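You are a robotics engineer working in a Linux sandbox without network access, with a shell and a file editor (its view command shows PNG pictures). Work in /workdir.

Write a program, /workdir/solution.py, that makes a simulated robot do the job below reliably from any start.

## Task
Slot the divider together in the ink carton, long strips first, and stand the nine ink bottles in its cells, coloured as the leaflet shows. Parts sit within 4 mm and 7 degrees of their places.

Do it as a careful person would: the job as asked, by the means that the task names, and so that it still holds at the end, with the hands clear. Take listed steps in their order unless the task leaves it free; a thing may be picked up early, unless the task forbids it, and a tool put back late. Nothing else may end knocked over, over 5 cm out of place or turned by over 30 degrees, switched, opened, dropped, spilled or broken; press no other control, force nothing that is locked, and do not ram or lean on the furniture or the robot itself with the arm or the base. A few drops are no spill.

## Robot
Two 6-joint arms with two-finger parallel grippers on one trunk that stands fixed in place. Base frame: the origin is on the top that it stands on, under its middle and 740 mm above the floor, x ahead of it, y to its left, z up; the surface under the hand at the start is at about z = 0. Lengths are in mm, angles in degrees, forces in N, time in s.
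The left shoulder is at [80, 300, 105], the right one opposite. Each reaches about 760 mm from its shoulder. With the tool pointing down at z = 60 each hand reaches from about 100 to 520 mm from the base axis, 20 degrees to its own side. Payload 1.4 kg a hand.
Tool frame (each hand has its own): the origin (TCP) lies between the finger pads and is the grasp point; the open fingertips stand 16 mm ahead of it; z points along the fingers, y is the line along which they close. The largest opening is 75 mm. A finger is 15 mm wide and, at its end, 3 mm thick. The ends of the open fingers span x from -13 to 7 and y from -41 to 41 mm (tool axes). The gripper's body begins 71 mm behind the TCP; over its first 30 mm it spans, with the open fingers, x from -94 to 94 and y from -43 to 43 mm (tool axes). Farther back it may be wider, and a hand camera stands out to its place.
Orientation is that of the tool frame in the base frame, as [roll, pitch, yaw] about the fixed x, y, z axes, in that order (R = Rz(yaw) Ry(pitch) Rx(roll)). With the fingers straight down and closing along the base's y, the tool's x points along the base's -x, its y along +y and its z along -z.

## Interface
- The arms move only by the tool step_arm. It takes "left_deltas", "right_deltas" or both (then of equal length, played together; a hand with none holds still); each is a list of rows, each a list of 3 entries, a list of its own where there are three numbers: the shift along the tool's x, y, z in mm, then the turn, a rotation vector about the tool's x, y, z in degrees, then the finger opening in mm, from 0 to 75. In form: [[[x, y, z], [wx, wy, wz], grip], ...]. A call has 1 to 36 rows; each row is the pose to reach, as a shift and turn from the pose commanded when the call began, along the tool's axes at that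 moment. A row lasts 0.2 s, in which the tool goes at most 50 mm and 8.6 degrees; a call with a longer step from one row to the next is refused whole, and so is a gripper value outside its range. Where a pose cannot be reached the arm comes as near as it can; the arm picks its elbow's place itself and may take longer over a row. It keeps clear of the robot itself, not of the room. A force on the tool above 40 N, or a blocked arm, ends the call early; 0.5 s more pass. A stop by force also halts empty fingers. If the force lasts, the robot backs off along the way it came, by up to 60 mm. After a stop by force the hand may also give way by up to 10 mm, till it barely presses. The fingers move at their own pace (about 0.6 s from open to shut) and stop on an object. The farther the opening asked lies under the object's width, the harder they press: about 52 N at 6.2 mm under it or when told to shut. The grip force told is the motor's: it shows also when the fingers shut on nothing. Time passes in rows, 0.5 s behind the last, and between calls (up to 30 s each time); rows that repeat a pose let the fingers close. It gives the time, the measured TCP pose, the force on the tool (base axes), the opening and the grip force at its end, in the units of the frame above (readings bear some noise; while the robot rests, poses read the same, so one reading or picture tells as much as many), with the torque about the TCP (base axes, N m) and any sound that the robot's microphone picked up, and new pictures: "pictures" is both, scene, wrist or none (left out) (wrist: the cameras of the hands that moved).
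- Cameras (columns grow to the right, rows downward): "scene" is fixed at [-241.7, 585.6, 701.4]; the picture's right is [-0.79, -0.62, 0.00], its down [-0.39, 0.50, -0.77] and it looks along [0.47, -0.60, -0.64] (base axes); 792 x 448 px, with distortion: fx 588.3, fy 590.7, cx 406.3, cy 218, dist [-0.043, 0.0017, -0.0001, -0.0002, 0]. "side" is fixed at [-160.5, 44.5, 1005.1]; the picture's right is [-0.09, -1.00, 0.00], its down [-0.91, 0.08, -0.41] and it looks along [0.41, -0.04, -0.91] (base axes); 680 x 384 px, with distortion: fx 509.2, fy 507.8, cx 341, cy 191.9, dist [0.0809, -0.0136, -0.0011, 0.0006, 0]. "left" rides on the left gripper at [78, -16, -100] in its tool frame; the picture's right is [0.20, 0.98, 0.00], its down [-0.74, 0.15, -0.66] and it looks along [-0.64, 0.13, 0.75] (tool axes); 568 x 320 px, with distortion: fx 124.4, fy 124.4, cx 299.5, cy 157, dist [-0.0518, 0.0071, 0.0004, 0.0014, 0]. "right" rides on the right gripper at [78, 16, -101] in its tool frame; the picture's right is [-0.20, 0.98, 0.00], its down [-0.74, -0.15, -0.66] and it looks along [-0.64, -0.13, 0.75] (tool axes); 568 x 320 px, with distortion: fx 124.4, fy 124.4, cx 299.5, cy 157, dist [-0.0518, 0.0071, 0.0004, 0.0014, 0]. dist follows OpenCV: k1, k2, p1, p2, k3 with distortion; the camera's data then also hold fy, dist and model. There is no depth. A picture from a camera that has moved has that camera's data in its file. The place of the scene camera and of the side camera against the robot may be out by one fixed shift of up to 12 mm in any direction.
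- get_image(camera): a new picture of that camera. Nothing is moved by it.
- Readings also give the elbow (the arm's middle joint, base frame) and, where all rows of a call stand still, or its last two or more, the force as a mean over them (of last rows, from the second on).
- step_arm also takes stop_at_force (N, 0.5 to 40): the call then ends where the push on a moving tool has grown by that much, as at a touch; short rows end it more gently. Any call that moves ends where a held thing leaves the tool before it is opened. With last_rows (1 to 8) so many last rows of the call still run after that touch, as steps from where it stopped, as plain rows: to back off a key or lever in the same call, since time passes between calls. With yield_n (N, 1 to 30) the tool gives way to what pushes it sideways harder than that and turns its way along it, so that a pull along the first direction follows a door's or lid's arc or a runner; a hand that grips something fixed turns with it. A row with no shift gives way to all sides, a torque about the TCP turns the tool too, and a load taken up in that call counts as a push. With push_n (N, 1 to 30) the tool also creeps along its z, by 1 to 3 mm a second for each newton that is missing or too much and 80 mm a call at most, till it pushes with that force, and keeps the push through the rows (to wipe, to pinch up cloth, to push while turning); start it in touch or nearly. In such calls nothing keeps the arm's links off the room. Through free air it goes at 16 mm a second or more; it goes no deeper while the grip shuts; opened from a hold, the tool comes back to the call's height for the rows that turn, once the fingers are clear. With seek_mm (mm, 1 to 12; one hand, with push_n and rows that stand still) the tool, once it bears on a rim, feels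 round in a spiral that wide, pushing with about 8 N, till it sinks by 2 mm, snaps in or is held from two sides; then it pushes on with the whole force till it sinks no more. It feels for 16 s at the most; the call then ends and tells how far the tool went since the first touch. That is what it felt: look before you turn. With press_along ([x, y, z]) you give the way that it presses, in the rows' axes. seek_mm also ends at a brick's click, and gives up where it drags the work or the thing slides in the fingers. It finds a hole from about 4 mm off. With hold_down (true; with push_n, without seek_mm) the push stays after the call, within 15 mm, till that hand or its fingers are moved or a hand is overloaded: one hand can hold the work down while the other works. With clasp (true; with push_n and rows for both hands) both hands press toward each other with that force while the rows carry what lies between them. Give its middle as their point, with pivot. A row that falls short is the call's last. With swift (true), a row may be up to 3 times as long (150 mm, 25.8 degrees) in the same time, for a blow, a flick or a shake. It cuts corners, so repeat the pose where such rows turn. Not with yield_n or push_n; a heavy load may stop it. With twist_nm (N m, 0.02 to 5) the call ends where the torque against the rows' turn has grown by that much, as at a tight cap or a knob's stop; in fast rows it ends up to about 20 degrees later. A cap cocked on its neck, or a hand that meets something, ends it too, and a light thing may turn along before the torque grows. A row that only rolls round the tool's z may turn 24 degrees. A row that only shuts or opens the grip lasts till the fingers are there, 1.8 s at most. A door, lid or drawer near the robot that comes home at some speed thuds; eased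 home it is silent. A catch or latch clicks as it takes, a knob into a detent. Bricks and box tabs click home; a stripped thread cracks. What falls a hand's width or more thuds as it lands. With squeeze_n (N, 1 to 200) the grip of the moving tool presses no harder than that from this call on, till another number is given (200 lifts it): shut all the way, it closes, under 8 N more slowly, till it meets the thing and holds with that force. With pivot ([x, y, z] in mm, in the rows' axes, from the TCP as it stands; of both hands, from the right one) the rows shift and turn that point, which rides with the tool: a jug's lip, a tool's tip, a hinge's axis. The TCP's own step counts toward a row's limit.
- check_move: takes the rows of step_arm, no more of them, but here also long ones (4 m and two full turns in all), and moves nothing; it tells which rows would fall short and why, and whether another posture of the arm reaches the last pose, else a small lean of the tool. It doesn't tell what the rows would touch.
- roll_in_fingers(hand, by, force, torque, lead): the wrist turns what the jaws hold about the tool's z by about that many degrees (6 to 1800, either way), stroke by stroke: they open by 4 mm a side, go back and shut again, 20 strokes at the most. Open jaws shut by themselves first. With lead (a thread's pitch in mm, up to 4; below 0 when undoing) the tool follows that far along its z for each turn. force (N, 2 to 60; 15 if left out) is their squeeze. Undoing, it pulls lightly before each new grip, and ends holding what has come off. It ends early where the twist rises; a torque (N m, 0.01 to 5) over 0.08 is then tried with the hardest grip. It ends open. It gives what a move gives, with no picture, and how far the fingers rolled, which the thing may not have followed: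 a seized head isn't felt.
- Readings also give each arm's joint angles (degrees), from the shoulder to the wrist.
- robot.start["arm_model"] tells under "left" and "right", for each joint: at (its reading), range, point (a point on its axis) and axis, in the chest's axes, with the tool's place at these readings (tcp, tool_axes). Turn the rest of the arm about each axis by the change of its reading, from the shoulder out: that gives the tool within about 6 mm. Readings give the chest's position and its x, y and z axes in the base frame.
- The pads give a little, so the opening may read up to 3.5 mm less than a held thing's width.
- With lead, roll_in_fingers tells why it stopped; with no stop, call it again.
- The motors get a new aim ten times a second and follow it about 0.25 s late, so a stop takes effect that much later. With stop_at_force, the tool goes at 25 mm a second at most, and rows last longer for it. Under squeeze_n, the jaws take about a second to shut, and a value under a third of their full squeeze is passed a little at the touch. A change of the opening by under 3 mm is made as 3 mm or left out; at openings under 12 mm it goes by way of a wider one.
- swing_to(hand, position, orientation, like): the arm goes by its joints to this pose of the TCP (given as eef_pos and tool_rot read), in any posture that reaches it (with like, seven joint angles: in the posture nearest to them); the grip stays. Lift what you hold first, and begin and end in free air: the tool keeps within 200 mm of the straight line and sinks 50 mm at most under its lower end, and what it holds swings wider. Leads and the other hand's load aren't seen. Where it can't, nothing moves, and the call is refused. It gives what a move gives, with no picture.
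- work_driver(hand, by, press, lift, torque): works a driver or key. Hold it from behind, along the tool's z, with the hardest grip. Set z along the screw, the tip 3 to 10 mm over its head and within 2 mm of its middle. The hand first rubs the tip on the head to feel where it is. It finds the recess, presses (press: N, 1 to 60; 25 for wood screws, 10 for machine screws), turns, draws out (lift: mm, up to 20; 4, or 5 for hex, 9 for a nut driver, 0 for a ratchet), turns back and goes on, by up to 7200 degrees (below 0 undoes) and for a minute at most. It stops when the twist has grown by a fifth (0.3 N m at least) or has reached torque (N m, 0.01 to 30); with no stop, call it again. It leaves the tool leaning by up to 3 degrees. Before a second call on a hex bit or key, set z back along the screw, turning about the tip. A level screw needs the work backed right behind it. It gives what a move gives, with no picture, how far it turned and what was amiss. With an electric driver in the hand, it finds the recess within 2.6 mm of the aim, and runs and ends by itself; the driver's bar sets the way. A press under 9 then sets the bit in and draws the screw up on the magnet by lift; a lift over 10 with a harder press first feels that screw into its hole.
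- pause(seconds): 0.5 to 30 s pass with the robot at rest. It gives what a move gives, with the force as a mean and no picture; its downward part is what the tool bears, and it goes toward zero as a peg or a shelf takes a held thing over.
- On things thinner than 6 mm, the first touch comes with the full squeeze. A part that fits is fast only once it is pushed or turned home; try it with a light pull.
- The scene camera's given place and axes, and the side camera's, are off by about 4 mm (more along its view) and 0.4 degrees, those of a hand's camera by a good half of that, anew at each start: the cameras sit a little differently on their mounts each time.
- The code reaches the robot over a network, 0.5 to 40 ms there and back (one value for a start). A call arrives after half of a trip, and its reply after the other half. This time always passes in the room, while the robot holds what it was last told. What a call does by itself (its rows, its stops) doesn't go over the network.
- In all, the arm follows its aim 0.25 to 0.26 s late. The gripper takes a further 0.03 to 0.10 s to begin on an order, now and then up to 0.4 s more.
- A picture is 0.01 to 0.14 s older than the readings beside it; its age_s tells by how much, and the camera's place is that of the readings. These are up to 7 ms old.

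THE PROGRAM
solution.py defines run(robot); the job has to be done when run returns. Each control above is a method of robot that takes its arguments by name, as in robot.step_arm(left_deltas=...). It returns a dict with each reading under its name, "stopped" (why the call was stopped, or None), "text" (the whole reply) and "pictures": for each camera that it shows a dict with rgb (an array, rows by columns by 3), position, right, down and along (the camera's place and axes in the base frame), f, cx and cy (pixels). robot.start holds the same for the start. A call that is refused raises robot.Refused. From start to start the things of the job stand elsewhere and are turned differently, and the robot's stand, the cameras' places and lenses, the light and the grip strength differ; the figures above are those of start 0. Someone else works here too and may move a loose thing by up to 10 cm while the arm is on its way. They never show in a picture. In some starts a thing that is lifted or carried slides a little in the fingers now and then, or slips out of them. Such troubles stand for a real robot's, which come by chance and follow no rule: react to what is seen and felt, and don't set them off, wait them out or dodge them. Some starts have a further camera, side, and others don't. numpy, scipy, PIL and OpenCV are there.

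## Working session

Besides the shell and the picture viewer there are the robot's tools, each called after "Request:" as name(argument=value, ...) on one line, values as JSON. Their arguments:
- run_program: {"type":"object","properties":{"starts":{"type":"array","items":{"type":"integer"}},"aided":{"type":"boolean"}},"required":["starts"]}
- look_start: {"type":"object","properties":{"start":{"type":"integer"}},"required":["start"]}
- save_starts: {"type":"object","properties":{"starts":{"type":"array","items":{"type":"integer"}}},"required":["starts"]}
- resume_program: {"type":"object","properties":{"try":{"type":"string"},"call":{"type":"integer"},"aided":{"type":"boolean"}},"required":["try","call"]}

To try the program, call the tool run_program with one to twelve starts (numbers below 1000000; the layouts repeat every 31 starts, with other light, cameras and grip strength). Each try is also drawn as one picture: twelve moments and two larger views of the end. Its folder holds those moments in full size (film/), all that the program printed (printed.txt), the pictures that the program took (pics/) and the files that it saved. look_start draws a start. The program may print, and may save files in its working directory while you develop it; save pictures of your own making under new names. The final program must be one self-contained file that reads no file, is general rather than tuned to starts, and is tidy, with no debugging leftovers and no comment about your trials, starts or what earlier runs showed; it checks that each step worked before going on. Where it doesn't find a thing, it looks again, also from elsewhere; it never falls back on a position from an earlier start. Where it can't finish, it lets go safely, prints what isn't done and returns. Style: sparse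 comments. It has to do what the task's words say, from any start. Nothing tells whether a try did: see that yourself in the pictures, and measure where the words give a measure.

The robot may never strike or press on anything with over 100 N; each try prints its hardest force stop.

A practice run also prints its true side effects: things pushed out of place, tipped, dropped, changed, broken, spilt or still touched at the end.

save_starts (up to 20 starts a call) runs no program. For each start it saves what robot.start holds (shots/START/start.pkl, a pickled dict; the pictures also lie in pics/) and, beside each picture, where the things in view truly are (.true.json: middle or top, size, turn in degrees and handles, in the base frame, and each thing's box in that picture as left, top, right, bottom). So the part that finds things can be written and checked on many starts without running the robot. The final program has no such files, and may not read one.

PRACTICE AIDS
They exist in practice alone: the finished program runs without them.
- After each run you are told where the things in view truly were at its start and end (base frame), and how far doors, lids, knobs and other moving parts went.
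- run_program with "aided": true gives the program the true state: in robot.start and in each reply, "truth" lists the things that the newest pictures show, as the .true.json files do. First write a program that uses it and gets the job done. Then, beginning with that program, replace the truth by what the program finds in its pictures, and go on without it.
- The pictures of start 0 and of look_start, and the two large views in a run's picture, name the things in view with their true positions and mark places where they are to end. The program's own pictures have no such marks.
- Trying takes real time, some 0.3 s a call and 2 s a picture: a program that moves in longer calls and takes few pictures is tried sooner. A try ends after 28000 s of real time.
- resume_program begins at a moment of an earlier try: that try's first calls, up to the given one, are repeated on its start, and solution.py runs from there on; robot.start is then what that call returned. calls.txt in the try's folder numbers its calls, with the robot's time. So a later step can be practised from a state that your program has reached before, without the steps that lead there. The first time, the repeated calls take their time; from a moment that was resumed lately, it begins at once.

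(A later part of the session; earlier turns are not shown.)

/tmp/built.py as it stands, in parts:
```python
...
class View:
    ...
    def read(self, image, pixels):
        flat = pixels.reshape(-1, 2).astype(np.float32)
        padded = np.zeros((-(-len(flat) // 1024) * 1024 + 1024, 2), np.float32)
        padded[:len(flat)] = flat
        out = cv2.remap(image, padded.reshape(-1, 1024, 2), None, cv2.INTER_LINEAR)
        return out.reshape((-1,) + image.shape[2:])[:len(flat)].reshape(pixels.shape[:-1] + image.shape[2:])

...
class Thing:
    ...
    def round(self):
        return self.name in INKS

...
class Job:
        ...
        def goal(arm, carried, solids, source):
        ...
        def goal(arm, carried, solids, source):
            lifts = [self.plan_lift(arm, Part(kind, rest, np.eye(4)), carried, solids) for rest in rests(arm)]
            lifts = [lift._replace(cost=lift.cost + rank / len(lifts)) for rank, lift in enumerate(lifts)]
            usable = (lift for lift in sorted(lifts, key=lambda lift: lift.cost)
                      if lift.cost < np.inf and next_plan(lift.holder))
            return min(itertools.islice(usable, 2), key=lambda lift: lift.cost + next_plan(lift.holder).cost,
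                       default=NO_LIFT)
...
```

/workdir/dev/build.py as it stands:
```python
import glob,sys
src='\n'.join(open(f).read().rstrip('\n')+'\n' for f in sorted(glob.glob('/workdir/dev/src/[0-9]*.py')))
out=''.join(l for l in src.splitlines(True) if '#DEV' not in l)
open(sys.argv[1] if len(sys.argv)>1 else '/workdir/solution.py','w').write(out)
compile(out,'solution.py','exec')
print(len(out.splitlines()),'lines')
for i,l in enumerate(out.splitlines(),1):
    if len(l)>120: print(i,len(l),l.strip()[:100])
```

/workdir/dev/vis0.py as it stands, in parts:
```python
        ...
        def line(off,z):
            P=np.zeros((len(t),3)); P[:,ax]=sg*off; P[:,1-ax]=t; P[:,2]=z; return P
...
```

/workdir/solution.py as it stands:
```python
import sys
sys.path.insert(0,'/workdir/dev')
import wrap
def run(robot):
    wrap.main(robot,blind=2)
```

```bash
cd /workdir; for r in runs/049_*; do echo == $r; grep -E "NOTE|SURVEY|STOPPED|TRUE|ASIDE" $r/trace.txt | cut -c1-105; done
```

```text
== runs/049_start409
  97 SURVEY [320.04 184.39 -91.94] [342.18 366.55 -99.03] [464.   201.92] [('bgrgygrgb', 3.0)] r2(306,-20
 920 NOTE forced blind
 921 NOTE the carton is no longer there
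 978 SURVEY [323.3  185.29 -92.13] [344.54 366.07 -99.23] [464.   201.92] [('bgrgygrgb', 3.0)] g2(81,-91)
 978 NOTE replan firm True to carton 323.3 185.3 -1.6
 999 NOTE forced blind
1000 NOTE the carton is no longer there
1054 SURVEY [322.69 185.72 -92.04] [344.24 366.23 -99.26] [464.   201.92] [('bgrgygrgb', 3.0)] g2(81,-91)
1054 NOTE replan firm True to carton 322.7 185.7 -1.6
1126 NOTE centre 2.4 0.7 -0.0
== runs/049_start626
  97 SURVEY [321.33 184.04 -92.16] [343.54 366.9  -99.1 ] [452.48 209.28] [('bgrgygrgb', 2.0)] r2(183,258
 859 NOTE centre -2.0 1.6 0.0
 937 NOTE forced blind
 938 NOTE the carton is no longer there
1000 SURVEY [322.46 187.19 -92.33] [343.94 366.7  -99.84] [452.48 209.28] [('bgrgygrgb', 2.0)] b2(276,-46
1000 NOTE replan firm True to carton 322.5 187.2 -1.6
1019 NOTE forced blind
1020 NOTE the carton is no longer there
1074 SURVEY [321.86 187.12 -92.28] [343.56 366.51 -99.86] [452.48 209.28] [('bgrgygrgb', 2.0)] b2(276,-46
1074 NOTE replan firm True to carton 321.9 187.1 -1.6
1151 NOTE centre 4.1 -1.1 -0.0
1199 NOTE centre 0.6 3.9 -0.0
== runs/049_start640
 104 SURVEY [203.66 169.34 -12.8 ] [ 225.78  368.13 -126.05] [460.16 152.96] [('bgrgygrgb', 2.4)] r2(212,
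 704 NOTE centre 0.3 2.9 -0.0
 950 NOTE forced blind
 950 NOTE the carton is no longer there
1011 SURVEY [207.47 185.12 -10.1 ] [ 228.37  367.7  -125.69] [460.16 152.96] [('bgrgygrgb', 2.4)] b2(302,
1011 NOTE replan firm True to carton 207.5 185.1 -0.2
1031 NOTE forced blind
1031 NOTE the carton is no longer there
1084 SURVEY [208.14 184.8  -10.21] [ 228.91  367.38 -125.69] [460.16 152.96] [('bgrgygrgb', 2.4)] b2(302,
1084 NOTE replan firm True to carton 208.1 184.8 -0.2
== runs/049_start642
  95 SURVEY [310.3  164.51  -1.07] [ 273.11  355.8  -101.1 ] [445.76 164.48] [('bgrgygrgb', 1.7)] b2(477,
 631 NOTE centre -3.3 -0.9 -0.0
 732 NOTE centre 1.6 2.3 -0.0
 780 NOTE centre 2.2 -1.0 -0.0
 842    call 378 STOPPED stopped in row 5 (left hand): the held thing left the tool; the commanded pose i
 842 NOTE stopped in row 5 (left hand): the held thing left the tool; the commanded pose is now the measu
 899 SURVEY [304.05 192.85   2.29] [ 274.33  355.32 -101.16] [445.76 164.48] [('bgrgygrgb', 1.7)] g2(271,
 899 TRUE fallen
 962 NOTE the yellow bottle is not in its seat
1189 NOTE forced blind
1190 NOTE the carton is no longer there
1237 SURVEY [304.18 192.39   2.15] [ 274.45  355.01 -101.27] [445.76 164.48] [('bgrgygrgb', 1.7)] g2(271,
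1237 NOTE replan firm True to carton 304.2 192.4 0.0
1250 NOTE forced blind
1251 NOTE the carton is no longer there
1295 SURVEY [304.22 192.23   2.24] [ 274.4   354.77 -101.25] [445.76 164.48] [('bgrgygrgb', 1.7)] g2(271,
1295 NOTE replan firm True to carton 304.2 192.2 0.0
== runs/049_start650
 107 SURVEY [234.33  -7.24  -3.36] [307.13 242.28 -64.3 ] [465.28  36.16] [('bgrgygrgb', 2.2)] r2(308,-20
 972 NOTE forced blind
 972 NOTE the carton is no longer there
1019 SURVEY [237.43  -2.26  -2.93] [310.5  240.93 -64.88] [465.28  36.16] [('bgrgygrgb', 2.2)] g2(23,-131
1019 NOTE replan firm True to carton 237.4 -2.3 -0.1
1037 NOTE forced blind
1038 NOTE the carton is no longer there
1086 SURVEY [237.31  -2.06  -2.9 ] [310.19 241.14 -64.76] [465.28  36.16] [('bgrgygrgb', 2.2)] g2(23,-132
1086 NOTE replan firm True to carton 237.3 -2.1 -0.1
1197 NOTE first edge caught
1322 NOTE centre 0.9 5.0 0.0
== runs/049_start657
 109 SURVEY [319.97 185.25 -91.91] [341.97 367.56 -99.02] [459.2  206.72] [('bgrgygrgb', 1.9)] g2(188,118
 702 NOTE centre 1.6 4.3 0.0
 746 NOTE centre 1.7 3.6 -0.0
 783 NOTE centre 0.3 3.4 0.0
 928    call 414 STOPPED stopped in row 6 (right hand): the held thing left the tool; the commanded pose 
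 928 NOTE stopped in row 6 (right hand): the held thing left the tool; the commanded pose is now the meas
1009 SURVEY [321.87 185.15 -93.55] [344.   366.04 -99.47] [459.2  206.72] [('bgrgygrgb', 1.9)] g2(80,-91)
1009 TRUE fallen g(406.0 -156.0 19.0)t92
1095 NOTE the green bottle is not in its seat
1113 PLAN green ByCap call 447 right cost 2.8 tilt 63 x -7 pick 0 place 90 ASIDE [180.  20.   0.] Fallen 
1252 SURVEY [321.87 185.35 -93.55] [344.14 366.44 -99.39] [459.2  206.72] [('bgrgygrgb', 1.9)] g2(80,-91)
1252 TRUE fallen
1393 NOTE forced blind
1394 NOTE the carton is no longer there
1444 SURVEY [322.03 185.17 -93.63] [344.35 366.51 -99.35] [459.2  206.72] [('bgrgygrgb', 1.9)] g2(81,-91)
1444 NOTE replan firm True to carton 322.0 185.2 -1.6
1465 NOTE forced blind
1465 NOTE the carton is no longer there
1515 SURVEY [322.01 185.28 -93.58] [344.25 366.6  -99.31] [459.2  206.72] [('bgrgygrgb', 1.9)] g2(81,-91)
1516 NOTE replan firm True to carton 322.0 185.3 -1.6
1539 NOTE the carton is no longer there
1590 SURVEY [322.01 185.63 -93.64] [344.18 366.89 -99.28] [459.2  206.72] [('bgrgygrgb', 1.9)] g2(80,-91)
1590 NOTE replan firm True to carton 322.0 185.6 -1.6
1689 NOTE centre 1.4 2.3 0.0
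1779 NOTE second edge caught
1803 NOTE second edge caught
```

```bash
cd /workdir/dev; cp -r src src_bak14; python build.py; cp ../solution.py final_v4.py; cd ..; awk 'length>120' solution.py | wc -l; grep -c "DEV\|NOTE(\|truth" solution.py; python - <<'EOF'
import ast,builtins
src=open('/workdir/solution.py').read(); t=ast.parse(src)
names={n.id for n in ast.walk(t) if isinstance(n,ast.Name) and isinstance(n.ctx,ast.Load)}|{n.attr for n in ast.walk(t) if isinstance(n,ast.Attribute) and isinstance(n.ctx,ast.Load)}
defs={n.name for n in ast.walk(t) if isinstance(n,(ast.FunctionDef,ast.ClassDef))}|{n.id for n in ast.walk(t) if isinstance(n,ast.Name) and isinstance(n.ctx,ast.Store)}|{n.attr for n in ast.walk(t) if isinstance(n,ast.Attribute) and isinstance(n.ctx,ast.Store)}
print('unused',sorted(defs-names))
args={a.arg for n in ast.walk(t) if isinstance(n,ast.arguments) for a in n.args+[x for x in (n.vararg,n.kwarg) if x]}
imps={(a.asname or a.name) for n in ast.walk(t) if isinstance(n,(ast.Import,ast.ImportFrom)) for a in n.names}
exc={n.name for n in ast.walk(t) if isinstance(n,ast.ExceptHandler)}
print('undefined',sorted({n.id for n in ast.walk(t) if isinstance(n,ast.Name) and isinstance(n.ctx,ast.Load)}-defs-args-imps-exc-set(dir(builtins))), 'unused imports',imps-names)
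EOF
python -c "print([(s,s%31) for s in (715,719,722,724,727,730,733,736,739,742)])"
```

```text
2158 lines
0
0
unused ['SHEET', '_', 'run', 'wrapped']
undefined [] unused imports set()
[(715, 2), (719, 6), (722, 9), (724, 11), (727, 14), (730, 17), (733, 20), (736, 23), (739, 26), (742, 29)]
```

Request:
run_program(starts=[715,719,722,724,727,730,733,736,739,742], aided=false)

```text
start 715: the program ran to its end; ended at 876 s after 623 calls; force stops 0; side effects: none; picture: runs/050_start715/film.png
truly, at the start (base frame, mm): ink carton middle [372.0, -244.0, 25.0], turned -83.0 degrees; long divider strip middle [201.0, -78.0, 33.0], turned -62.0 degrees; short divider strip middle [279.0, -37.0, 33.0], turned -62.0 degrees; long divider strip middle [240.0, -57.0, 33.0], turned -62.0 degrees; short divider strip middle [318.0, -16.0, 33.0], turned -62.0 degrees; red ink bottle middle [494.0, -250.0, 40.0], turned 89.0 degrees; green ink bottle middle [309.0, -390.0, 40.0], turned -170.0 degrees; blue ink bottle middle [348.0, -584.0, 40.0], turned 56.0 degrees; green ink bottle middle [396.0, -399.0, 40.0], turned 33.0 degrees; yellow ink bottle middle [505.0, -579.0, 40.0], turned 147.0 degrees; green ink bottle middle [62.0, -505.0, 40.0], turned 4.0 degrees; blue ink bottle middle [194.0, -346.0, 40.0], turned -123.0 degrees; green ink bottle middle [429.0, -512.0, 40.0], turned -36.0 degrees; red ink bottle middle [332.0, -507.0, 40.0], turned 102.0 degrees; blue plug middle [404.0, 252.0, 7.0], turned -90.0 degrees; blue plug middle [404.0, 338.0, 7.0], turned -90.0 degrees
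truly, at the end (base frame, mm): ink carton middle [368.0, -250.0, 25.0], turned -85.0 degrees; long divider strip middle [345.0, -252.0, 25.0], turned -86.0 degrees; short divider strip middle [366.0, -224.0, 25.0], turned -176.0 degrees; long divider strip middle [392.0, -249.0, 25.0], turned -84.0 degrees; short divider strip middle [370.0, -277.0, 25.0], turned -175.0 degrees; red ink bottle middle [420.0, -300.0, 43.0], turned 94.0 degrees; green ink bottle middle [414.0, -247.0, 43.0], turned -135.0 degrees; blue ink bottle middle [326.0, -307.0, 43.0], turned 93.0 degrees; green ink bottle middle [363.0, -197.0, 43.0], turned 67.0 degrees; yellow ink bottle middle [367.0, -252.0, 43.0], turned -163.0 degrees; green ink bottle middle [321.0, -254.0, 43.0], turned 100.0 degrees; blue ink bottle middle [411.0, -193.0, 43.0], turned -58.0 degrees; green ink bottle middle [372.0, -303.0, 43.0], turned -2.0 degrees; red ink bottle middle [317.0, -202.0, 43.0], turned 153.0 degrees; blue lead middle [291.0, 295.0, 3.0]; blue plug middle [404.0, 338.0, 7.0], turned -90.0 degrees
Done: the divider is built and the nine bottles stand in their cells.

start 719: the program ran to its end; ended at 756 s after 500 calls; force stops 0; side effects: none; picture: runs/050_start719/film.png
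truly, at the start (base frame, mm): ink carton middle [320.0, 184.0, 25.0], turned -92.0 degrees; long divider strip middle [276.0, 376.0, 33.0], turned -99.0 degrees; short divider strip middle [363.0, 363.0, 33.0], turned -99.0 degrees; long divider strip middle [320.0, 369.0, 33.0], turned -99.0 degrees; short divider strip middle [406.0, 356.0, 33.0], turned -99.0 degrees; red ink bottle middle [182.0, 256.0, 40.0], turned 111.0 degrees; green ink bottle middle [188.0, 116.0, 40.0], turned 40.0 degrees; blue ink bottle middle [275.0, -45.0, 40.0], turned 140.0 degrees; green ink bottle middle [374.0, 20.0, 40.0], turned 95.0 degrees; yellow ink bottle middle [424.0, -46.0, 40.0], turned 3.0 degrees; green ink bottle middle [81.0, -90.0, 40.0], turned 24.0 degrees; blue ink bottle middle [116.0, 160.0, 40.0], turned 123.0 degrees; green ink bottle middle [378.0, -106.0, 40.0], turned -171.0 degrees; red ink bottle middle [306.0, -209.0, 40.0], turned -172.0 degrees; strip stand middle [341.0, 366.0, 11.0], turned -99.0 degrees; ink carton leaflet middle [546.0, 206.0, 133.0], turned -90.0 degrees
truly, at the end (base frame, mm): ink carton middle [318.0, 183.0, 25.0], turned -92.0 degrees; long divider strip middle [295.0, 183.0, 25.0], turned 87.0 degrees; short divider strip middle [319.0, 208.0, 25.0], turned 178.0 degrees; long divider strip middle [341.0, 182.0, 25.0], turned 88.0 degrees; short divider strip middle [316.0, 156.0, 25.0], turned 178.0 degrees; red ink bottle middle [362.0, 130.0, 43.0], turned 50.0 degrees; green ink bottle middle [363.0, 183.0, 43.0], turned 24.0 degrees; blue ink bottle middle [270.0, 132.0, 43.0], turned 169.0 degrees; green ink bottle middle [321.0, 236.0, 43.0], turned 122.0 degrees; yellow ink bottle middle [319.0, 183.0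, 43.0], turned 33.0 degrees; green ink bottle middle [272.0, 183.0, 43.0], turned 128.0 degrees; blue ink bottle middle [365.0, 234.0, 43.0], turned 137.0 degrees; green ink bottle middle [314.0, 130.0, 43.0], turned -144.0 degrees; red ink bottle middle [272.0, 235.0, 43.0], turned -131.0 degrees; strip stand middle [343.0, 366.0, 11.0], turned -99.0 degrees; red plug middle [303.0, 502.0, 7.0], turned -90.0 degrees
Done: the divider is built and the nine bottles stand in their cells.

start 722: the program ran to its end; ended at 831 s after 559 calls; force stops 0; side effects: none; picture: runs/050_start722/film.png
truly, at the start (base frame, mm): ink carton middle [258.0, 50.0, 25.0], turned -90.0 degrees; long divider strip middle [208.0, 292.0, 33.0], turned -98.0 degrees; short divider strip middle [295.0, 279.0, 33.0], turned -98.0 degrees; long divider strip middle [252.0, 285.0, 33.0], turned -98.0 degrees; short divider strip middle [339.0, 272.0, 33.0], turned -98.0 degrees; red ink bottle middle [386.0, 54.0, 40.0], turned 22.0 degrees; green ink bottle middle [134.0, 117.0, 40.0], turned 136.0 degrees; blue ink bottle middle [326.0, -214.0, 40.0], turned -87.0 degrees; green ink bottle middle [408.0, -86.0, 40.0], turned -77.0 degrees; yellow ink bottle middle [449.0, -271.0, 40.0], turned 10.0 degrees; green ink bottle middle [115.0, -45.0, 40.0], turned 164.0 degrees; blue ink bottle middle [215.0, -170.0, 40.0], turned -119.0 degrees; green ink bottle middle [281.0, -81.0, 40.0], turned -7.0 degrees; red ink bottle middle [228.0, -265.0, 40.0], turned 18.0 degrees; strip stand middle [273.0, 282.0, 11.0], turned -98.0 degrees; red plug middle [303.0, 402.0, 7.0], turned -90.0 degrees
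truly, at the end (base frame, mm): ink carton middle [247.0, 52.0, 25.0], turned -88.0 degrees; long divider strip middle [269.0, 52.0, 25.0], turned 94.0 degrees; short divider strip middle [247.0, 25.0, 25.0], turned -178.0 degrees; long divider strip middle [223.0, 50.0, 25.0], turned 93.0 degrees; short divider strip middle [245.0, 77.0, 25.0], turned -178.0 degrees; red ink bottle middle [198.0, 104.0, 43.0], turned 7.0 degrees; green ink bottle middle [248.0, 0.0, 43.0], turned 151.0 degrees; blue ink bottle middle [293.0, 107.0, 43.0], turned -58.0 degrees; green ink bottle middle [295.0, 56.0, 43.0], turned -65.0 degrees; yellow ink bottle middle [247.0, 50.0, 43.0], turned 40.0 degrees; green ink bottle middle [242.0, 105.0, 43.0], turned -151.0 degrees; blue ink bottle middle [202.0, -3.0, 43.0], turned -72.0 degrees; green ink bottle middle [201.0, 51.0, 43.0], turned 23.0 degrees; red ink bottle middle [295.0, 0.0, 43.0], turned 80.0 degrees; red lead middle [191.0, 445.0, 3.0]; red plug middle [303.0, 402.0, 7.0], turned -90.0 degrees
Done: the divider is built and the nine bottles stand in their cells.

start 724: the program ran to its end; ended at 839 s after 588 calls; force stops 0; side effects: none; picture: runs/050_start724/film.png
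truly, at the start (base frame, mm): ink carton middle [246.0, 55.0, 25.0], turned -94.0 degrees; long divider strip middle [191.0, 239.0, 33.0], turned -59.0 degrees; short divider strip middle [266.0, 284.0, 33.0], turned -59.0 degrees; long divider strip middle [228.0, 261.0, 33.0], turned -59.0 degrees; short divider strip middle [304.0, 307.0, 33.0], turned -59.0 degrees; red ink bottle middle [101.0, 4.0, 40.0], turned -171.0 degrees; green ink bottle middle [166.0, -158.0, 40.0], turned -172.0 degrees; blue ink bottle middle [230.0, -167.0, 40.0], turned -81.0 degrees; green ink bottle middle [368.0, 142.0, 40.0], turned -127.0 degrees; yellow ink bottle middle [336.0, -178.0, 40.0], turned -132.0 degrees; green ink bottle middle [73.0, -156.0, 40.0], turned 106.0 degrees; blue ink bottle middle [103.0, 79.0, 40.0], turned 82.0 degrees; green ink bottle middle [317.0, -293.0, 40.0], turned -164.0 degrees; red ink bottle middle [185.0, -270.0, 40.0], turned 78.0 degrees; red plug middle [303.0, 402.0, 7.0], turned -90.0 degrees; strip stand middle [247.0, 273.0, 11.0], turned -59.0 degrees
truly, at the end (base frame, mm): ink carton middle [240.0, 58.0, 25.0], turned -92.0 degrees; long divider strip middle [263.0, 57.0, 25.0], turned -93.0 degrees; short divider strip middle [238.0, 32.0, 25.0], turned -3.0 degrees; long divider strip middle [216.0, 59.0, 25.0], turned -93.0 degrees; short divider strip middle [241.0, 85.0, 25.0], turned -2.0 degrees; red ink bottle middle [195.0, 114.0, 43.0], turned -158.0 degrees; green ink bottle middle [236.0, 4.0, 43.0], turned -161.0 degrees; blue ink bottle middle [288.0, 109.0, 43.0], turned -39.0 degrees; green ink bottle middle [192.0, 60.0, 43.0], turned -162.0 degrees; yellow ink bottle middle [239.0, 59.0, 43.0],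 turned -75.0 degrees; green ink bottle middle [244.0, 111.0, 43.0], turned 101.0 degrees; blue ink bottle middle [191.0, 8.0, 43.0], turned 63.0 degrees; green ink bottle middle [289.0, 57.0, 43.0], turned -124.0 degrees; red ink bottle middle [284.0, 2.0, 43.0], turned 136.0 degrees; red lead middle [191.0, 445.0, 3.0]; red plug middle [303.0, 402.0, 7.0], turned -90.0 degrees
Done: the divider is built and the nine bottles stand in their cells.

start 727: the program ran to its end; ended at 1004 s after 706 calls; force stops 0; side effects: none; picture: runs/050_start727/film.png
truly, at the start (base frame, mm): ink carton middle [244.0, -81.0, 25.0], turned -79.0 degrees; long divider strip middle [210.0, 148.0, 33.0], turned -86.0 degrees; short divider strip middle [298.0, 154.0, 33.0], turned -86.0 degrees; long divider strip middle [254.0, 151.0, 33.0], turned -86.0 degrees; short divider strip middle [342.0, 157.0, 33.0], turned -86.0 degrees; red ink bottle middle [402.0, -389.0, 40.0], turned -120.0 degrees; green ink bottle middle [255.0, -237.0, 40.0], turned -96.0 degrees; blue ink bottle middle [329.0, -374.0, 40.0], turned 32.0 degrees; green ink bottle middle [397.0, -95.0, 40.0], turned -11.0 degrees; yellow ink bottle middle [406.0, -305.0, 40.0], turned -124.0 degrees; green ink bottle middle [112.0, -126.0, 40.0], turned 168.0 degrees; blue ink bottle middle [63.0, 83.0, 40.0], turned -26.0 degrees; green ink bottle middle [388.0, -200.0, 40.0], turned -118.0 degrees; red ink bottle middle [93.0, -2.0, 40.0], turned -24.0 degrees; red plug middle [303.0, 302.0, 7.0], turned -90.0 degrees; red plug middle [303.0, 388.0, 7.0], turned -90.0 degrees
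truly, at the end (base frame, mm): ink carton middle [257.0, -77.0, 25.0], turned -76.0 degrees; long divider strip middle [234.0, -82.0, 25.0], turned -76.0 degrees; short divider strip middle [250.0, -51.0, 25.0], turned 14.0 degrees; long divider strip middle [279.0, -71.0, 25.0], turned -75.0 degrees; short divider strip middle [262.0, -102.0, 25.0], turned 15.0 degrees; red ink bottle middle [199.0, -37.0, 43.0], turned -62.0 degrees; green ink bottle middle [269.0, -128.0, 43.0], turned -84.0 degrees; blue ink bottle middle [223.0, -140.0, 43.0], turned 76.0 degrees; green ink bottle middle [302.0, -66.0, 43.0], turned 29.0 degrees; yellow ink bottle middle [255.0, -77.0, 43.0], turned -80.0 degrees; green ink bottle middle [242.0, -23.0, 43.0], turned -162.0 degrees; blue ink bottle middle [288.0, -13.0, 43.0], turned 49.0 degrees; green ink bottle middle [210.0, -89.0, 43.0], turned -92.0 degrees; red ink bottle middle [316.0, -117.0, 43.0], turned -41.0 degrees; red lead middle [191.0, 345.0, 3.0]; red plug middle [303.0, 388.0, 7.0], turned -90.0 degrees
Done: the divider is built and the nine bottles stand in their cells.

start 730: the program ran to its end; ended at 1230 s after 660 calls; force stops 0; side effects: none; picture: runs/050_start730/film.png
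truly, at the start (base frame, mm): ink carton middle [336.0, -235.0, 25.0], turned -93.0 degrees; long divider strip middle [252.0, -12.0, 33.0], turned -112.0 degrees; short divider strip middle [334.0, -45.0, 33.0], turned -112.0 degrees; long divider strip middle [293.0, -29.0, 33.0], turned -112.0 degrees; short divider strip middle [375.0, -62.0, 33.0], turned -112.0 degrees; red ink bottle middle [240.0, -613.0, 40.0], turned -103.0 degrees; green ink bottle middle [126.0, -459.0, 40.0], turned 178.0 degrees; blue ink bottle middle [204.0, -539.0, 40.0], turned 4.0 degrees; green ink bottle middle [484.0, -304.0, 40.0], turned -179.0 degrees; yellow ink bottle middle [443.0, -578.0, 40.0], turned -115.0 degrees; green ink bottle middle [212.0, -419.0, 40.0], turned -68.0 degrees; blue ink bottle middle [185.0, -328.0, 40.0], turned 118.0 degrees; green ink bottle middle [287.0, -396.0, 40.0], turned -145.0 degrees; red ink bottle middle [382.0, -435.0, 40.0], turned -71.0 degrees; blue plug middle [404.0, 252.0, 7.0], turned -90.0 degrees; blue plug middle [404.0, 338.0, 7.0], turned -90.0 degrees
truly, at the end (base frame, mm): ink carton middle [334.0, -241.0, 25.0], turned -97.0 degrees; long divider strip middle [311.0, -238.0, 25.0], turned -97.0 degrees; short divider strip middle [337.0, -216.0, 25.0], turned 172.0 degrees; long divider strip middle [357.0, -245.0, 25.0], turned -97.0 degrees; short divider strip middle [331.0, -268.0, 25.0], turned 173.0 degrees; red ink bottle middle [293.0, -183.0, 43.0], turned -18.0 degrees; green ink bottle middle [329.0, -294.0, 43.0], turned -97.0 degrees; blue ink bottle middle [387.0, -195.0, 43.0], turned 88.0 degrees; green ink bottle middle [378.0, -249.0, 43.0], turned -130.0 degrees; yellow ink bottle middle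 [335.0, -241.0, 43.0], turned -88.0 degrees; green ink bottle middle [341.0, -187.0, 43.0], turned -10.0 degrees; blue ink bottle middle [280.0, -288.0, 43.0], turned 177.0 degrees; green ink bottle middle [288.0, -236.0, 43.0], turned -63.0 degrees; red ink bottle middle [373.0, -300.0, 43.0], turned -2.0 degrees; blue lead middle [291.0, 295.0, 3.0]; blue plug middle [404.0, 338.0, 7.0], turned -90.0 degrees
Done: the divider is built and the nine bottles stand in their cells.

start 733: the program ran to its end; ended at 981 s after 675 calls; force stops 0; side effects: none; picture: runs/050_start733/film.png
truly, at the start (base frame, mm): ink carton middle [199.0, 170.0, 25.0], turned 168.0 degrees; long divider strip middle [165.0, 409.0, 33.0], turned -126.0 degrees; short divider strip middle [237.0, 357.0, 33.0], turned -126.0 degrees; long divider strip middle [201.0, 383.0, 33.0], turned -126.0 degrees; short divider strip middle [272.0, 332.0, 33.0], turned -126.0 degrees; red ink bottle middle [210.0, -93.0, 40.0], turned -139.0 degrees; green ink bottle middle [57.0, -98.0, 40.0], turned -18.0 degrees; blue ink bottle middle [299.0, -138.0, 40.0], turned 112.0 degrees; green ink bottle middle [343.0, 79.0, 40.0], turned 4.0 degrees; yellow ink bottle middle [466.0, -179.0, 40.0], turned -141.0 degrees; green ink bottle middle [170.0, -22.0, 40.0], turned -102.0 degrees; blue ink bottle middle [399.0, 280.0, 40.0], turned 125.0 degrees; green ink bottle middle [397.0, -18.0, 40.0], turned -168.0 degrees; red ink bottle middle [253.0, -272.0, 40.0], turned -101.0 degrees; ink carton leaflet middle [559.0, 161.0, 133.0], turned -86.0 degrees; strip stand middle [219.0, 370.0, 11.0], turned -126.0 degrees
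truly, at the end (base frame, mm): ink carton middle [204.0, 180.0, 25.0], turned 168.0 degrees; long divider strip middle [199.0, 158.0, 25.0], turned 170.0 degrees; short divider strip middle [178.0, 186.0, 25.0], turned 78.0 degrees; long divider strip middle [208.0, 204.0, 25.0], turned 170.0 degrees; short divider strip middle [230.0, 175.0, 25.0], turned 78.0 degrees; red ink bottle middle [265.0, 216.0, 43.0], turned -77.0 degrees; green ink bottle middle [195.0, 134.0, 43.0], turned 1.0 degrees; blue ink bottle middle [246.0, 123.0, 43.0], turned 147.0 degrees; green ink bottle middle [215.0, 225.0, 43.0], turned 34.0 degrees; yellow ink bottle middle [203.0, 181.0, 43.0], turned -105.0 degrees; green ink bottle middle [153.0, 191.0, 43.0], turned -83.0 degrees; blue ink bottle middle [163.0, 237.0, 43.0], turned 111.0 degrees; green ink bottle middle [255.0, 170.0, 43.0], turned 164.0 degrees; red ink bottle middle [143.0, 145.0, 43.0], turned -8.0 degrees; strip stand middle [219.0, 370.0, 11.0], turned -126.0 degrees; red plug middle [303.0, 502.0, 7.0], turned -90.0 degrees
Done: the divider is built and the nine bottles stand in their cells.

start 736: the program ran to its end; ended at 827 s after 555 calls; force stops 0; side effects: none; picture: runs/050_start736/film.png
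truly, at the start (base frame, mm): ink carton middle [221.0, -38.0, 25.0], turned 176.0 degrees; long divider strip middle [250.0, 255.0, 33.0], turned -123.0 degrees; short divider strip middle [324.0, 206.0, 33.0], turned -123.0 degrees; long divider strip middle [287.0, 230.0, 33.0], turned -123.0 degrees; short divider strip middle [361.0, 182.0, 33.0], turned -123.0 degrees; red ink bottle middle [228.0, -307.0, 40.0], turned 48.0 degrees; green ink bottle middle [107.0, 100.0, 40.0], turned -111.0 degrees; blue ink bottle middle [-25.0, -122.0, 40.0], turned 65.0 degrees; green ink bottle middle [390.0, -79.0, 40.0], turned -144.0 degrees; yellow ink bottle middle [385.0, -225.0, 40.0], turned -112.0 degrees; green ink bottle middle [158.0, -168.0, 40.0], turned 162.0 degrees; blue ink bottle middle [377.0, 36.0, 40.0], turned -77.0 degrees; green ink bottle middle [290.0, -221.0, 40.0], turned 25.0 degrees; red ink bottle middle [90.0, -83.0, 40.0], turned 49.0 degrees; strip stand middle [305.0, 218.0, 11.0], turned -123.0 degrees; red plug middle [303.0, 402.0, 7.0], turned -90.0 degrees
truly, at the end (base frame, mm): ink carton middle [225.0, -31.0, 25.0], turned 178.0 degrees; long divider strip middle [224.0, -54.0, 25.0], turned 180.0 degrees; short divider strip middle [199.0, -30.0, 25.0], turned 88.0 degrees; long divider strip middle [226.0, -8.0, 25.0], turned 179.0 degrees; short divider strip middle [251.0, -31.0, 25.0], turned 89.0 degrees; red ink bottle middle [170.0, -77.0, 43.0], turned 138.0 degrees; green ink bottle middle [278.0, -31.0, 43.0], turned -143.0 degrees; blue ink bottle middle [278.0, -78.0, 43.0], turned 33.0 degrees; green ink bottle middle [172.0, -30.0, 43.0], turned -102.0 degrees; yellow ink bottle middle [224.0, -31.0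, 43.0], turned -67.0 degrees; green ink bottle middle [229.0, 15.0, 43.0], turned -170.0 degrees; blue ink bottle middle [172.0, 18.0, 43.0], turned -93.0 degrees; green ink bottle middle [224.0, -78.0, 43.0], turned 82.0 degrees; red ink bottle middle [280.0, 13.0, 43.0], turned 109.0 degrees; red lead middle [191.0, 445.0, 3.0]; red plug middle [303.0, 402.0, 7.0], turned -90.0 degrees
Done: the divider is built and the nine bottles stand in their cells.

start 739: the program ran to its end; ended at 864 s after 586 calls; force stops 0; side effects: none; picture: runs/050_start739/film.png
truly, at the start (base frame, mm): ink carton middle [396.0, -313.0, 25.0], turned 177.0 degrees; long divider strip middle [210.0, -143.0, 33.0], turned -93.0 degrees; short divider strip middle [297.0, -148.0, 33.0], turned -93.0 degrees; long divider strip middle [253.0, -145.0, 33.0], turned -93.0 degrees; short divider strip middle [341.0, -150.0, 33.0], turned -93.0 degrees; red ink bottle middle [262.0, -621.0, 40.0], turned -127.0 degrees; green ink bottle middle [192.0, -365.0, 40.0], turned 139.0 degrees; blue ink bottle middle [448.0, -752.0, 40.0], turned -92.0 degrees; green ink bottle middle [464.0, -486.0, 40.0], turned -168.0 degrees; yellow ink bottle middle [379.0, -559.0, 40.0], turned -142.0 degrees; green ink bottle middle [246.0, -272.0, 40.0], turned 68.0 degrees; blue ink bottle middle [268.0, -492.0, 40.0], turned -153.0 degrees; green ink bottle middle [605.0, -562.0, 40.0], turned -130.0 degrees; red ink bottle middle [131.0, -535.0, 40.0], turned -138.0 degrees; blue plug middle [404.0, 238.0, 7.0], turned -90.0 degrees; blue plug middle [404.0, 152.0, 7.0], turned -90.0 degrees
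truly, at the end (base frame, mm): ink carton middle [389.0, -306.0, 25.0], turned 179.0 degrees; long divider strip middle [388.0, -329.0, 25.0], turned 179.0 degrees; short divider strip middle [363.0, -305.0, 25.0], turned -92.0 degrees; long divider strip middle [390.0, -283.0, 25.0], turned 178.0 degrees; short divider strip middle [416.0, -307.0, 25.0], turned 89.0 degrees; red ink bottle middle [336.0, -350.0, 43.0], turned -97.0 degrees; green ink bottle middle [442.0, -307.0, 43.0], turned -164.0 degrees; blue ink bottle middle [440.0, -354.0, 43.0], turned -35.0 degrees; green ink bottle middle [337.0, -304.0, 43.0], turned -141.0 degrees; yellow ink bottle middle [388.0, -306.0, 43.0], turned -111.0 degrees; green ink bottle middle [389.0, -259.0, 43.0], turned 83.0 degrees; blue ink bottle middle [337.0, -259.0, 43.0], turned -108.0 degrees; green ink bottle middle [389.0, -353.0, 43.0], turned -75.0 degrees; red ink bottle middle [441.0, -260.0, 43.0], turned -63.0 degrees; blue lead middle [291.0, 195.0, 3.0]; strip stand middle [276.0, -147.0, 11.0], turned -93.0 degrees
Done: the divider is built and the nine bottles stand in their cells.

start 742: the program ran to its end; ended at 838 s after 558 calls; force stops 0; side effects: none; picture: runs/050_start742/film.png
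truly, at the start (base frame, mm): ink carton middle [250.0, 51.0, 25.0], turned -90.0 degrees; long divider strip middle [255.0, 255.0, 33.0], turned -108.0 degrees; short divider strip middle [339.0, 227.0, 33.0], turned -108.0 degrees; long divider strip middle [297.0, 241.0, 33.0], turned -108.0 degrees; short divider strip middle [380.0, 213.0, 33.0], turned -108.0 degrees; red ink bottle middle [264.0, -345.0, 40.0], turned -51.0 degrees; green ink bottle middle [131.0, 192.0, 40.0], turned -53.0 degrees; blue ink bottle middle [292.0, -137.0, 40.0], turned -169.0 degrees; green ink bottle middle [362.0, -98.0, 40.0], turned 52.0 degrees; yellow ink bottle middle [403.0, -245.0, 40.0], turned -114.0 degrees; green ink bottle middle [110.0, 62.0, 40.0], turned -111.0 degrees; blue ink bottle middle [23.0, -108.0, 40.0], turned -50.0 degrees; green ink bottle middle [391.0, 97.0, 40.0], turned 30.0 degrees; red ink bottle middle [292.0, -222.0, 40.0], turned -41.0 degrees; strip stand middle [318.0, 234.0, 11.0], turned -108.0 degrees; red plug middle [303.0, 402.0, 7.0], turned -90.0 degrees
truly, at the end (base frame, mm): ink carton middle [250.0, 51.0, 25.0], turned -91.0 degrees; long divider strip middle [227.0, 51.0, 25.0], turned 90.0 degrees; short divider strip middle [251.0, 77.0, 25.0], turned 179.0 degrees; long divider strip middle [274.0, 51.0, 25.0], turned 90.0 degrees; short divider strip middle [251.0, 25.0, 25.0], turned -180.0 degrees; red ink bottle middle [204.0, 107.0, 43.0], turned 55.0 degrees; green ink bottle middle [205.0, 52.0, 43.0], turned -111.0 degrees; blue ink bottle middle [297.0, 104.0, 43.0], turned -153.0 degrees; green ink bottle middle [251.0, -1.0, 43.0], turned 111.0 degrees; yellow ink bottle middle [251.0, 50.0, 43.0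], turned -38.0 degrees; green ink bottle middle [296.0, 52.0, 43.0], turned -96.0 degrees; blue ink bottle middle [202.0, -3.0, 43.0], turned -64.0 degrees; green ink bottle middle [251.0, 105.0, 43.0], turned 14.0 degrees; red ink bottle middle [296.0, -1.0, 43.0], turned -9.0 degrees; red plug middle [303.0, 402.0, 7.0], turned -90.0 degrees; red lead middle [191.0, 445.0, 3.0]
Done: the divider is built and the nine bottles stand in their cells.
```

```bash
cd /workdir; cat > /tmp/chk.py <<'EOF'
import numpy as np,sys
def check(line):
    head,strips,bottles=line.split('|'); s,cx,cy,yaw=map(float,head.split()); a=np.radians(yaw)
    R=np.array([[np.cos(a),np.sin(a)],[-np.sin(a),np.cos(a)]]); loc=lambda x,y:R@[x-cx,y-cy]
    S=np.array(strips.split(),float).reshape(4,3); es=[];ts=[];used=set()
    for k,(x,y,t) in enumerate(S):
        p=loc(x,y); ax=1-k%2; goal=np.zeros(2); goal[ax]=np.sign(p[ax])*(23.5 if ax else 26.5); used.add(tuple(goal))
        es.append(np.linalg.norm(p-goal)); ts.append(abs((t-yaw-90*(k%2)+90)%180-90))
    B=np.array(bottles.split(),float).reshape(9,2); g={};eb=[]
    for c,(x,y) in zip('RGBGYGBGR',B):
        p=loc(x,y); i=np.round(p/[53,47]); g[tuple(i.astype(int))]=c; eb.append(np.linalg.norm(p-i*[53,47]))
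    pat=''.join(g.get((i,j),'?') for j in (1,0,-1) for i in (-1,0,1))
    ok=len(used)==4 and max(es+eb)<=4 and max(ts)<=7 and pat=='BGRGYGRGB'
    print(int(s),'strips %.1f mm %.0f deg, bottles %.1f mm'%(max(es),max(ts),max(eb)),pat,'OK' if ok else 'FAIL')
for l in sys.stdin:
    if l.strip(): check(l)
EOF
python /tmp/chk.py <<'EOF'
715 368 -250 -85|345 -252 -86 366 -224 -176 392 -249 -84 370 -277 -175|420 -300 414 -247 326 -307 363 -197 367 -252 321 -254 411 -193 372 -303 317 -202
719 318 183 -92|295 183 87 319 208 178 341 182 88 316 156 178|362 130 363 183 270 132 321 236 319 183 272 183 365 234 314 130 272 235
722 247 52 -88|269 52 94 247 25 -178 223 50 93 245 77 -178|198 104 248 0 293 107 295 56 247 50 242 105 202 -3 201 51 295 0
724 240 58 -92|263 57 -93 238 32 -3 216 59 -93 241 85 -2|195 114 236 4 288 109 192 60 239 59 244 111 191 8 289 57 284 2
727 257 -77 -76|234 -82 -76 250 -51 14 279 -71 -75 262 -102 15|199 -37 269 -128 223 -140 302 -66 255 -77 242 -23 288 -13 210 -89 316 -117
730 334 -241 -97|311 -238 -97 337 -216 172 357 -245 -97 331 -268 173|293 -183 329 -294 387 -195 378 -249 335 -241 341 -187 280 -288 288 -236 373 -300
733 204 180 168|199 158 170 178 186 78 208 204 170 230 175 78|265 216 195 134 246 123 215 225 203 181 153 191 163 237 255 170 143 145
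736 225 -31 178|224 -54 180 199 -30 88 226 -8 179 251 -31 89|170 -77 278 -31 278 -78 172 -30 224 -31 229 15 172 18 224 -78 280 13
739 389 -306 179|388 -329 179 363 -305 -92 390 -283 178 416 -307 89|336 -350 442 -307 440 -354 337 -304 388 -306 389 -259 337 -259 389 -353 441 -260
742 250 51 -91|227 51 90 251 77 179 274 51 90 251 25 -180|204 107 205 52 297 104 251 -1 251 50 296 52 202 -3 251 105 296 -1
EOF
for r in runs/050_*; do echo $r pauses $(grep -c pause $r/calls.txt) scene-pics $(ls $r/pics/*_scene.png | wc -l) $(grep -iE "stop|left the" $r/calls.txt | head -3); done; grep -n "SHEET\b\|wrapped" dev/src/*
```

```text
715 strips 1.2 mm 1 deg, bottles 2.2 mm BGRGYGRGB OK
719 strips 1.5 mm 1 deg, bottles 2.8 mm BGRGYGRGB OK
722 strips 1.8 mm 2 deg, bottles 3.2 mm BGRGYGRGB OK
724 strips 1.2 mm 1 deg, bottles 2.4 mm BGRGYGRGB OK
727 strips 1.6 mm 1 deg, bottles 3.4 mm BGRGYGRGB OK
730 strips 1.3 mm 1 deg, bottles 3.5 mm BGRGYGRGB OK
733 strips 1.3 mm 2 deg, bottles 1.6 mm BGRGYGRGB OK
736 strips 1.0 mm 2 deg, bottles 2.6 mm BGRGYGRGB OK
739 strips 0.8 mm 1 deg, bottles 2.2 mm BGRGYGRGB OK
742 strips 1.5 mm 1 deg, bottles 2.2 mm BGRGYGRGB OK
runs/050_start715 pauses 0 scene-pics 2
runs/050_start719 pauses 0 scene-pics 2
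runs/050_start722 pauses 0 scene-pics 2
runs/050_start724 pauses 0 scene-pics 2
runs/050_start727 pauses 0 scene-pics 2
runs/050_start730 pauses 2 scene-pics 4
runs/050_start733 pauses 2 scene-pics 2
runs/050_start736 pauses 0 scene-pics 2
runs/050_start739 pauses 0 scene-pics 2
runs/050_start742 pauses 0 scene-pics 2
dev/src/01_geom.py:30:SHEET = np.array([420.0, 297.0])
dev/src/01_geom.py:92:def wrapped(angle, period=2 * np.pi):
```

View /workdir/runs/050_start730/film.png

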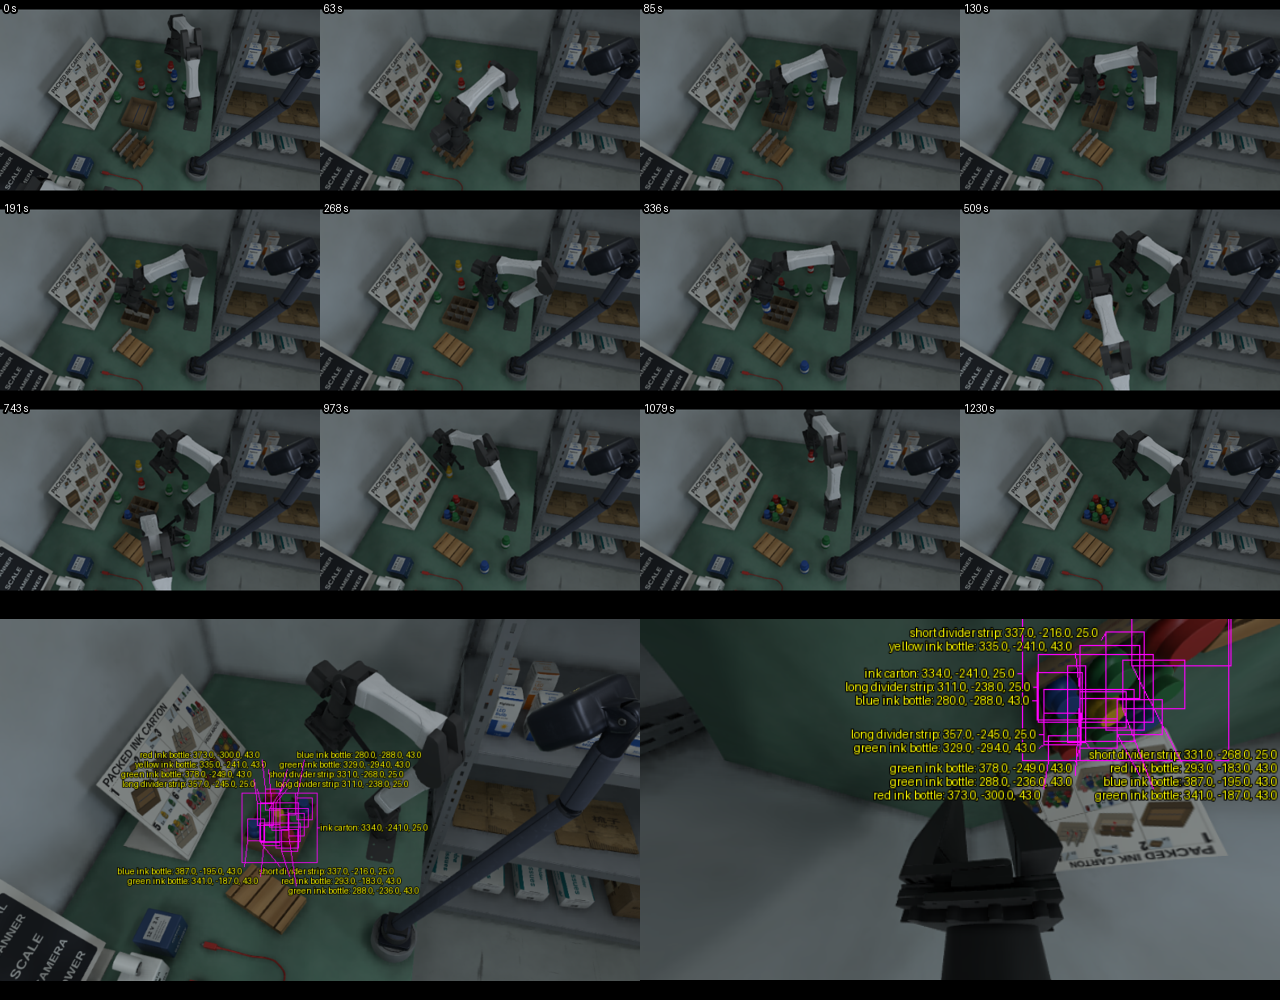

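```bash
cd /workdir; ls; ls runs | tail -12; cmp solution.py dev/final_v4.py && echo same; wc -l solution.py; for s in 730 733; do echo == $s; cat runs/050_start$s/printed.txt | head -30; grep -n -i pause runs/050_start$s/calls.txt | cut -c1-200; wc -l runs/050_start$s/calls.txt; done
```

```text
dev
pics
runs
shots
solution.py
start0
049_start650
049_start657
050_start715
050_start719
050_start722
050_start724
050_start727
050_start730
050_start733
050_start736
050_start739
050_start742
same
2158 solution.py
== 730
Done: the divider is built and the nine bottles stand in their cells.
176:176 281.7 s pause
234:234 383.1 s pause
660 runs/050_start730/calls.txt
== 733
Done: the divider is built and the nine bottles stand in their cells.
329:329 493.4 s pause
439:439 646.2 s pause
675 runs/050_start733/calls.txt
```

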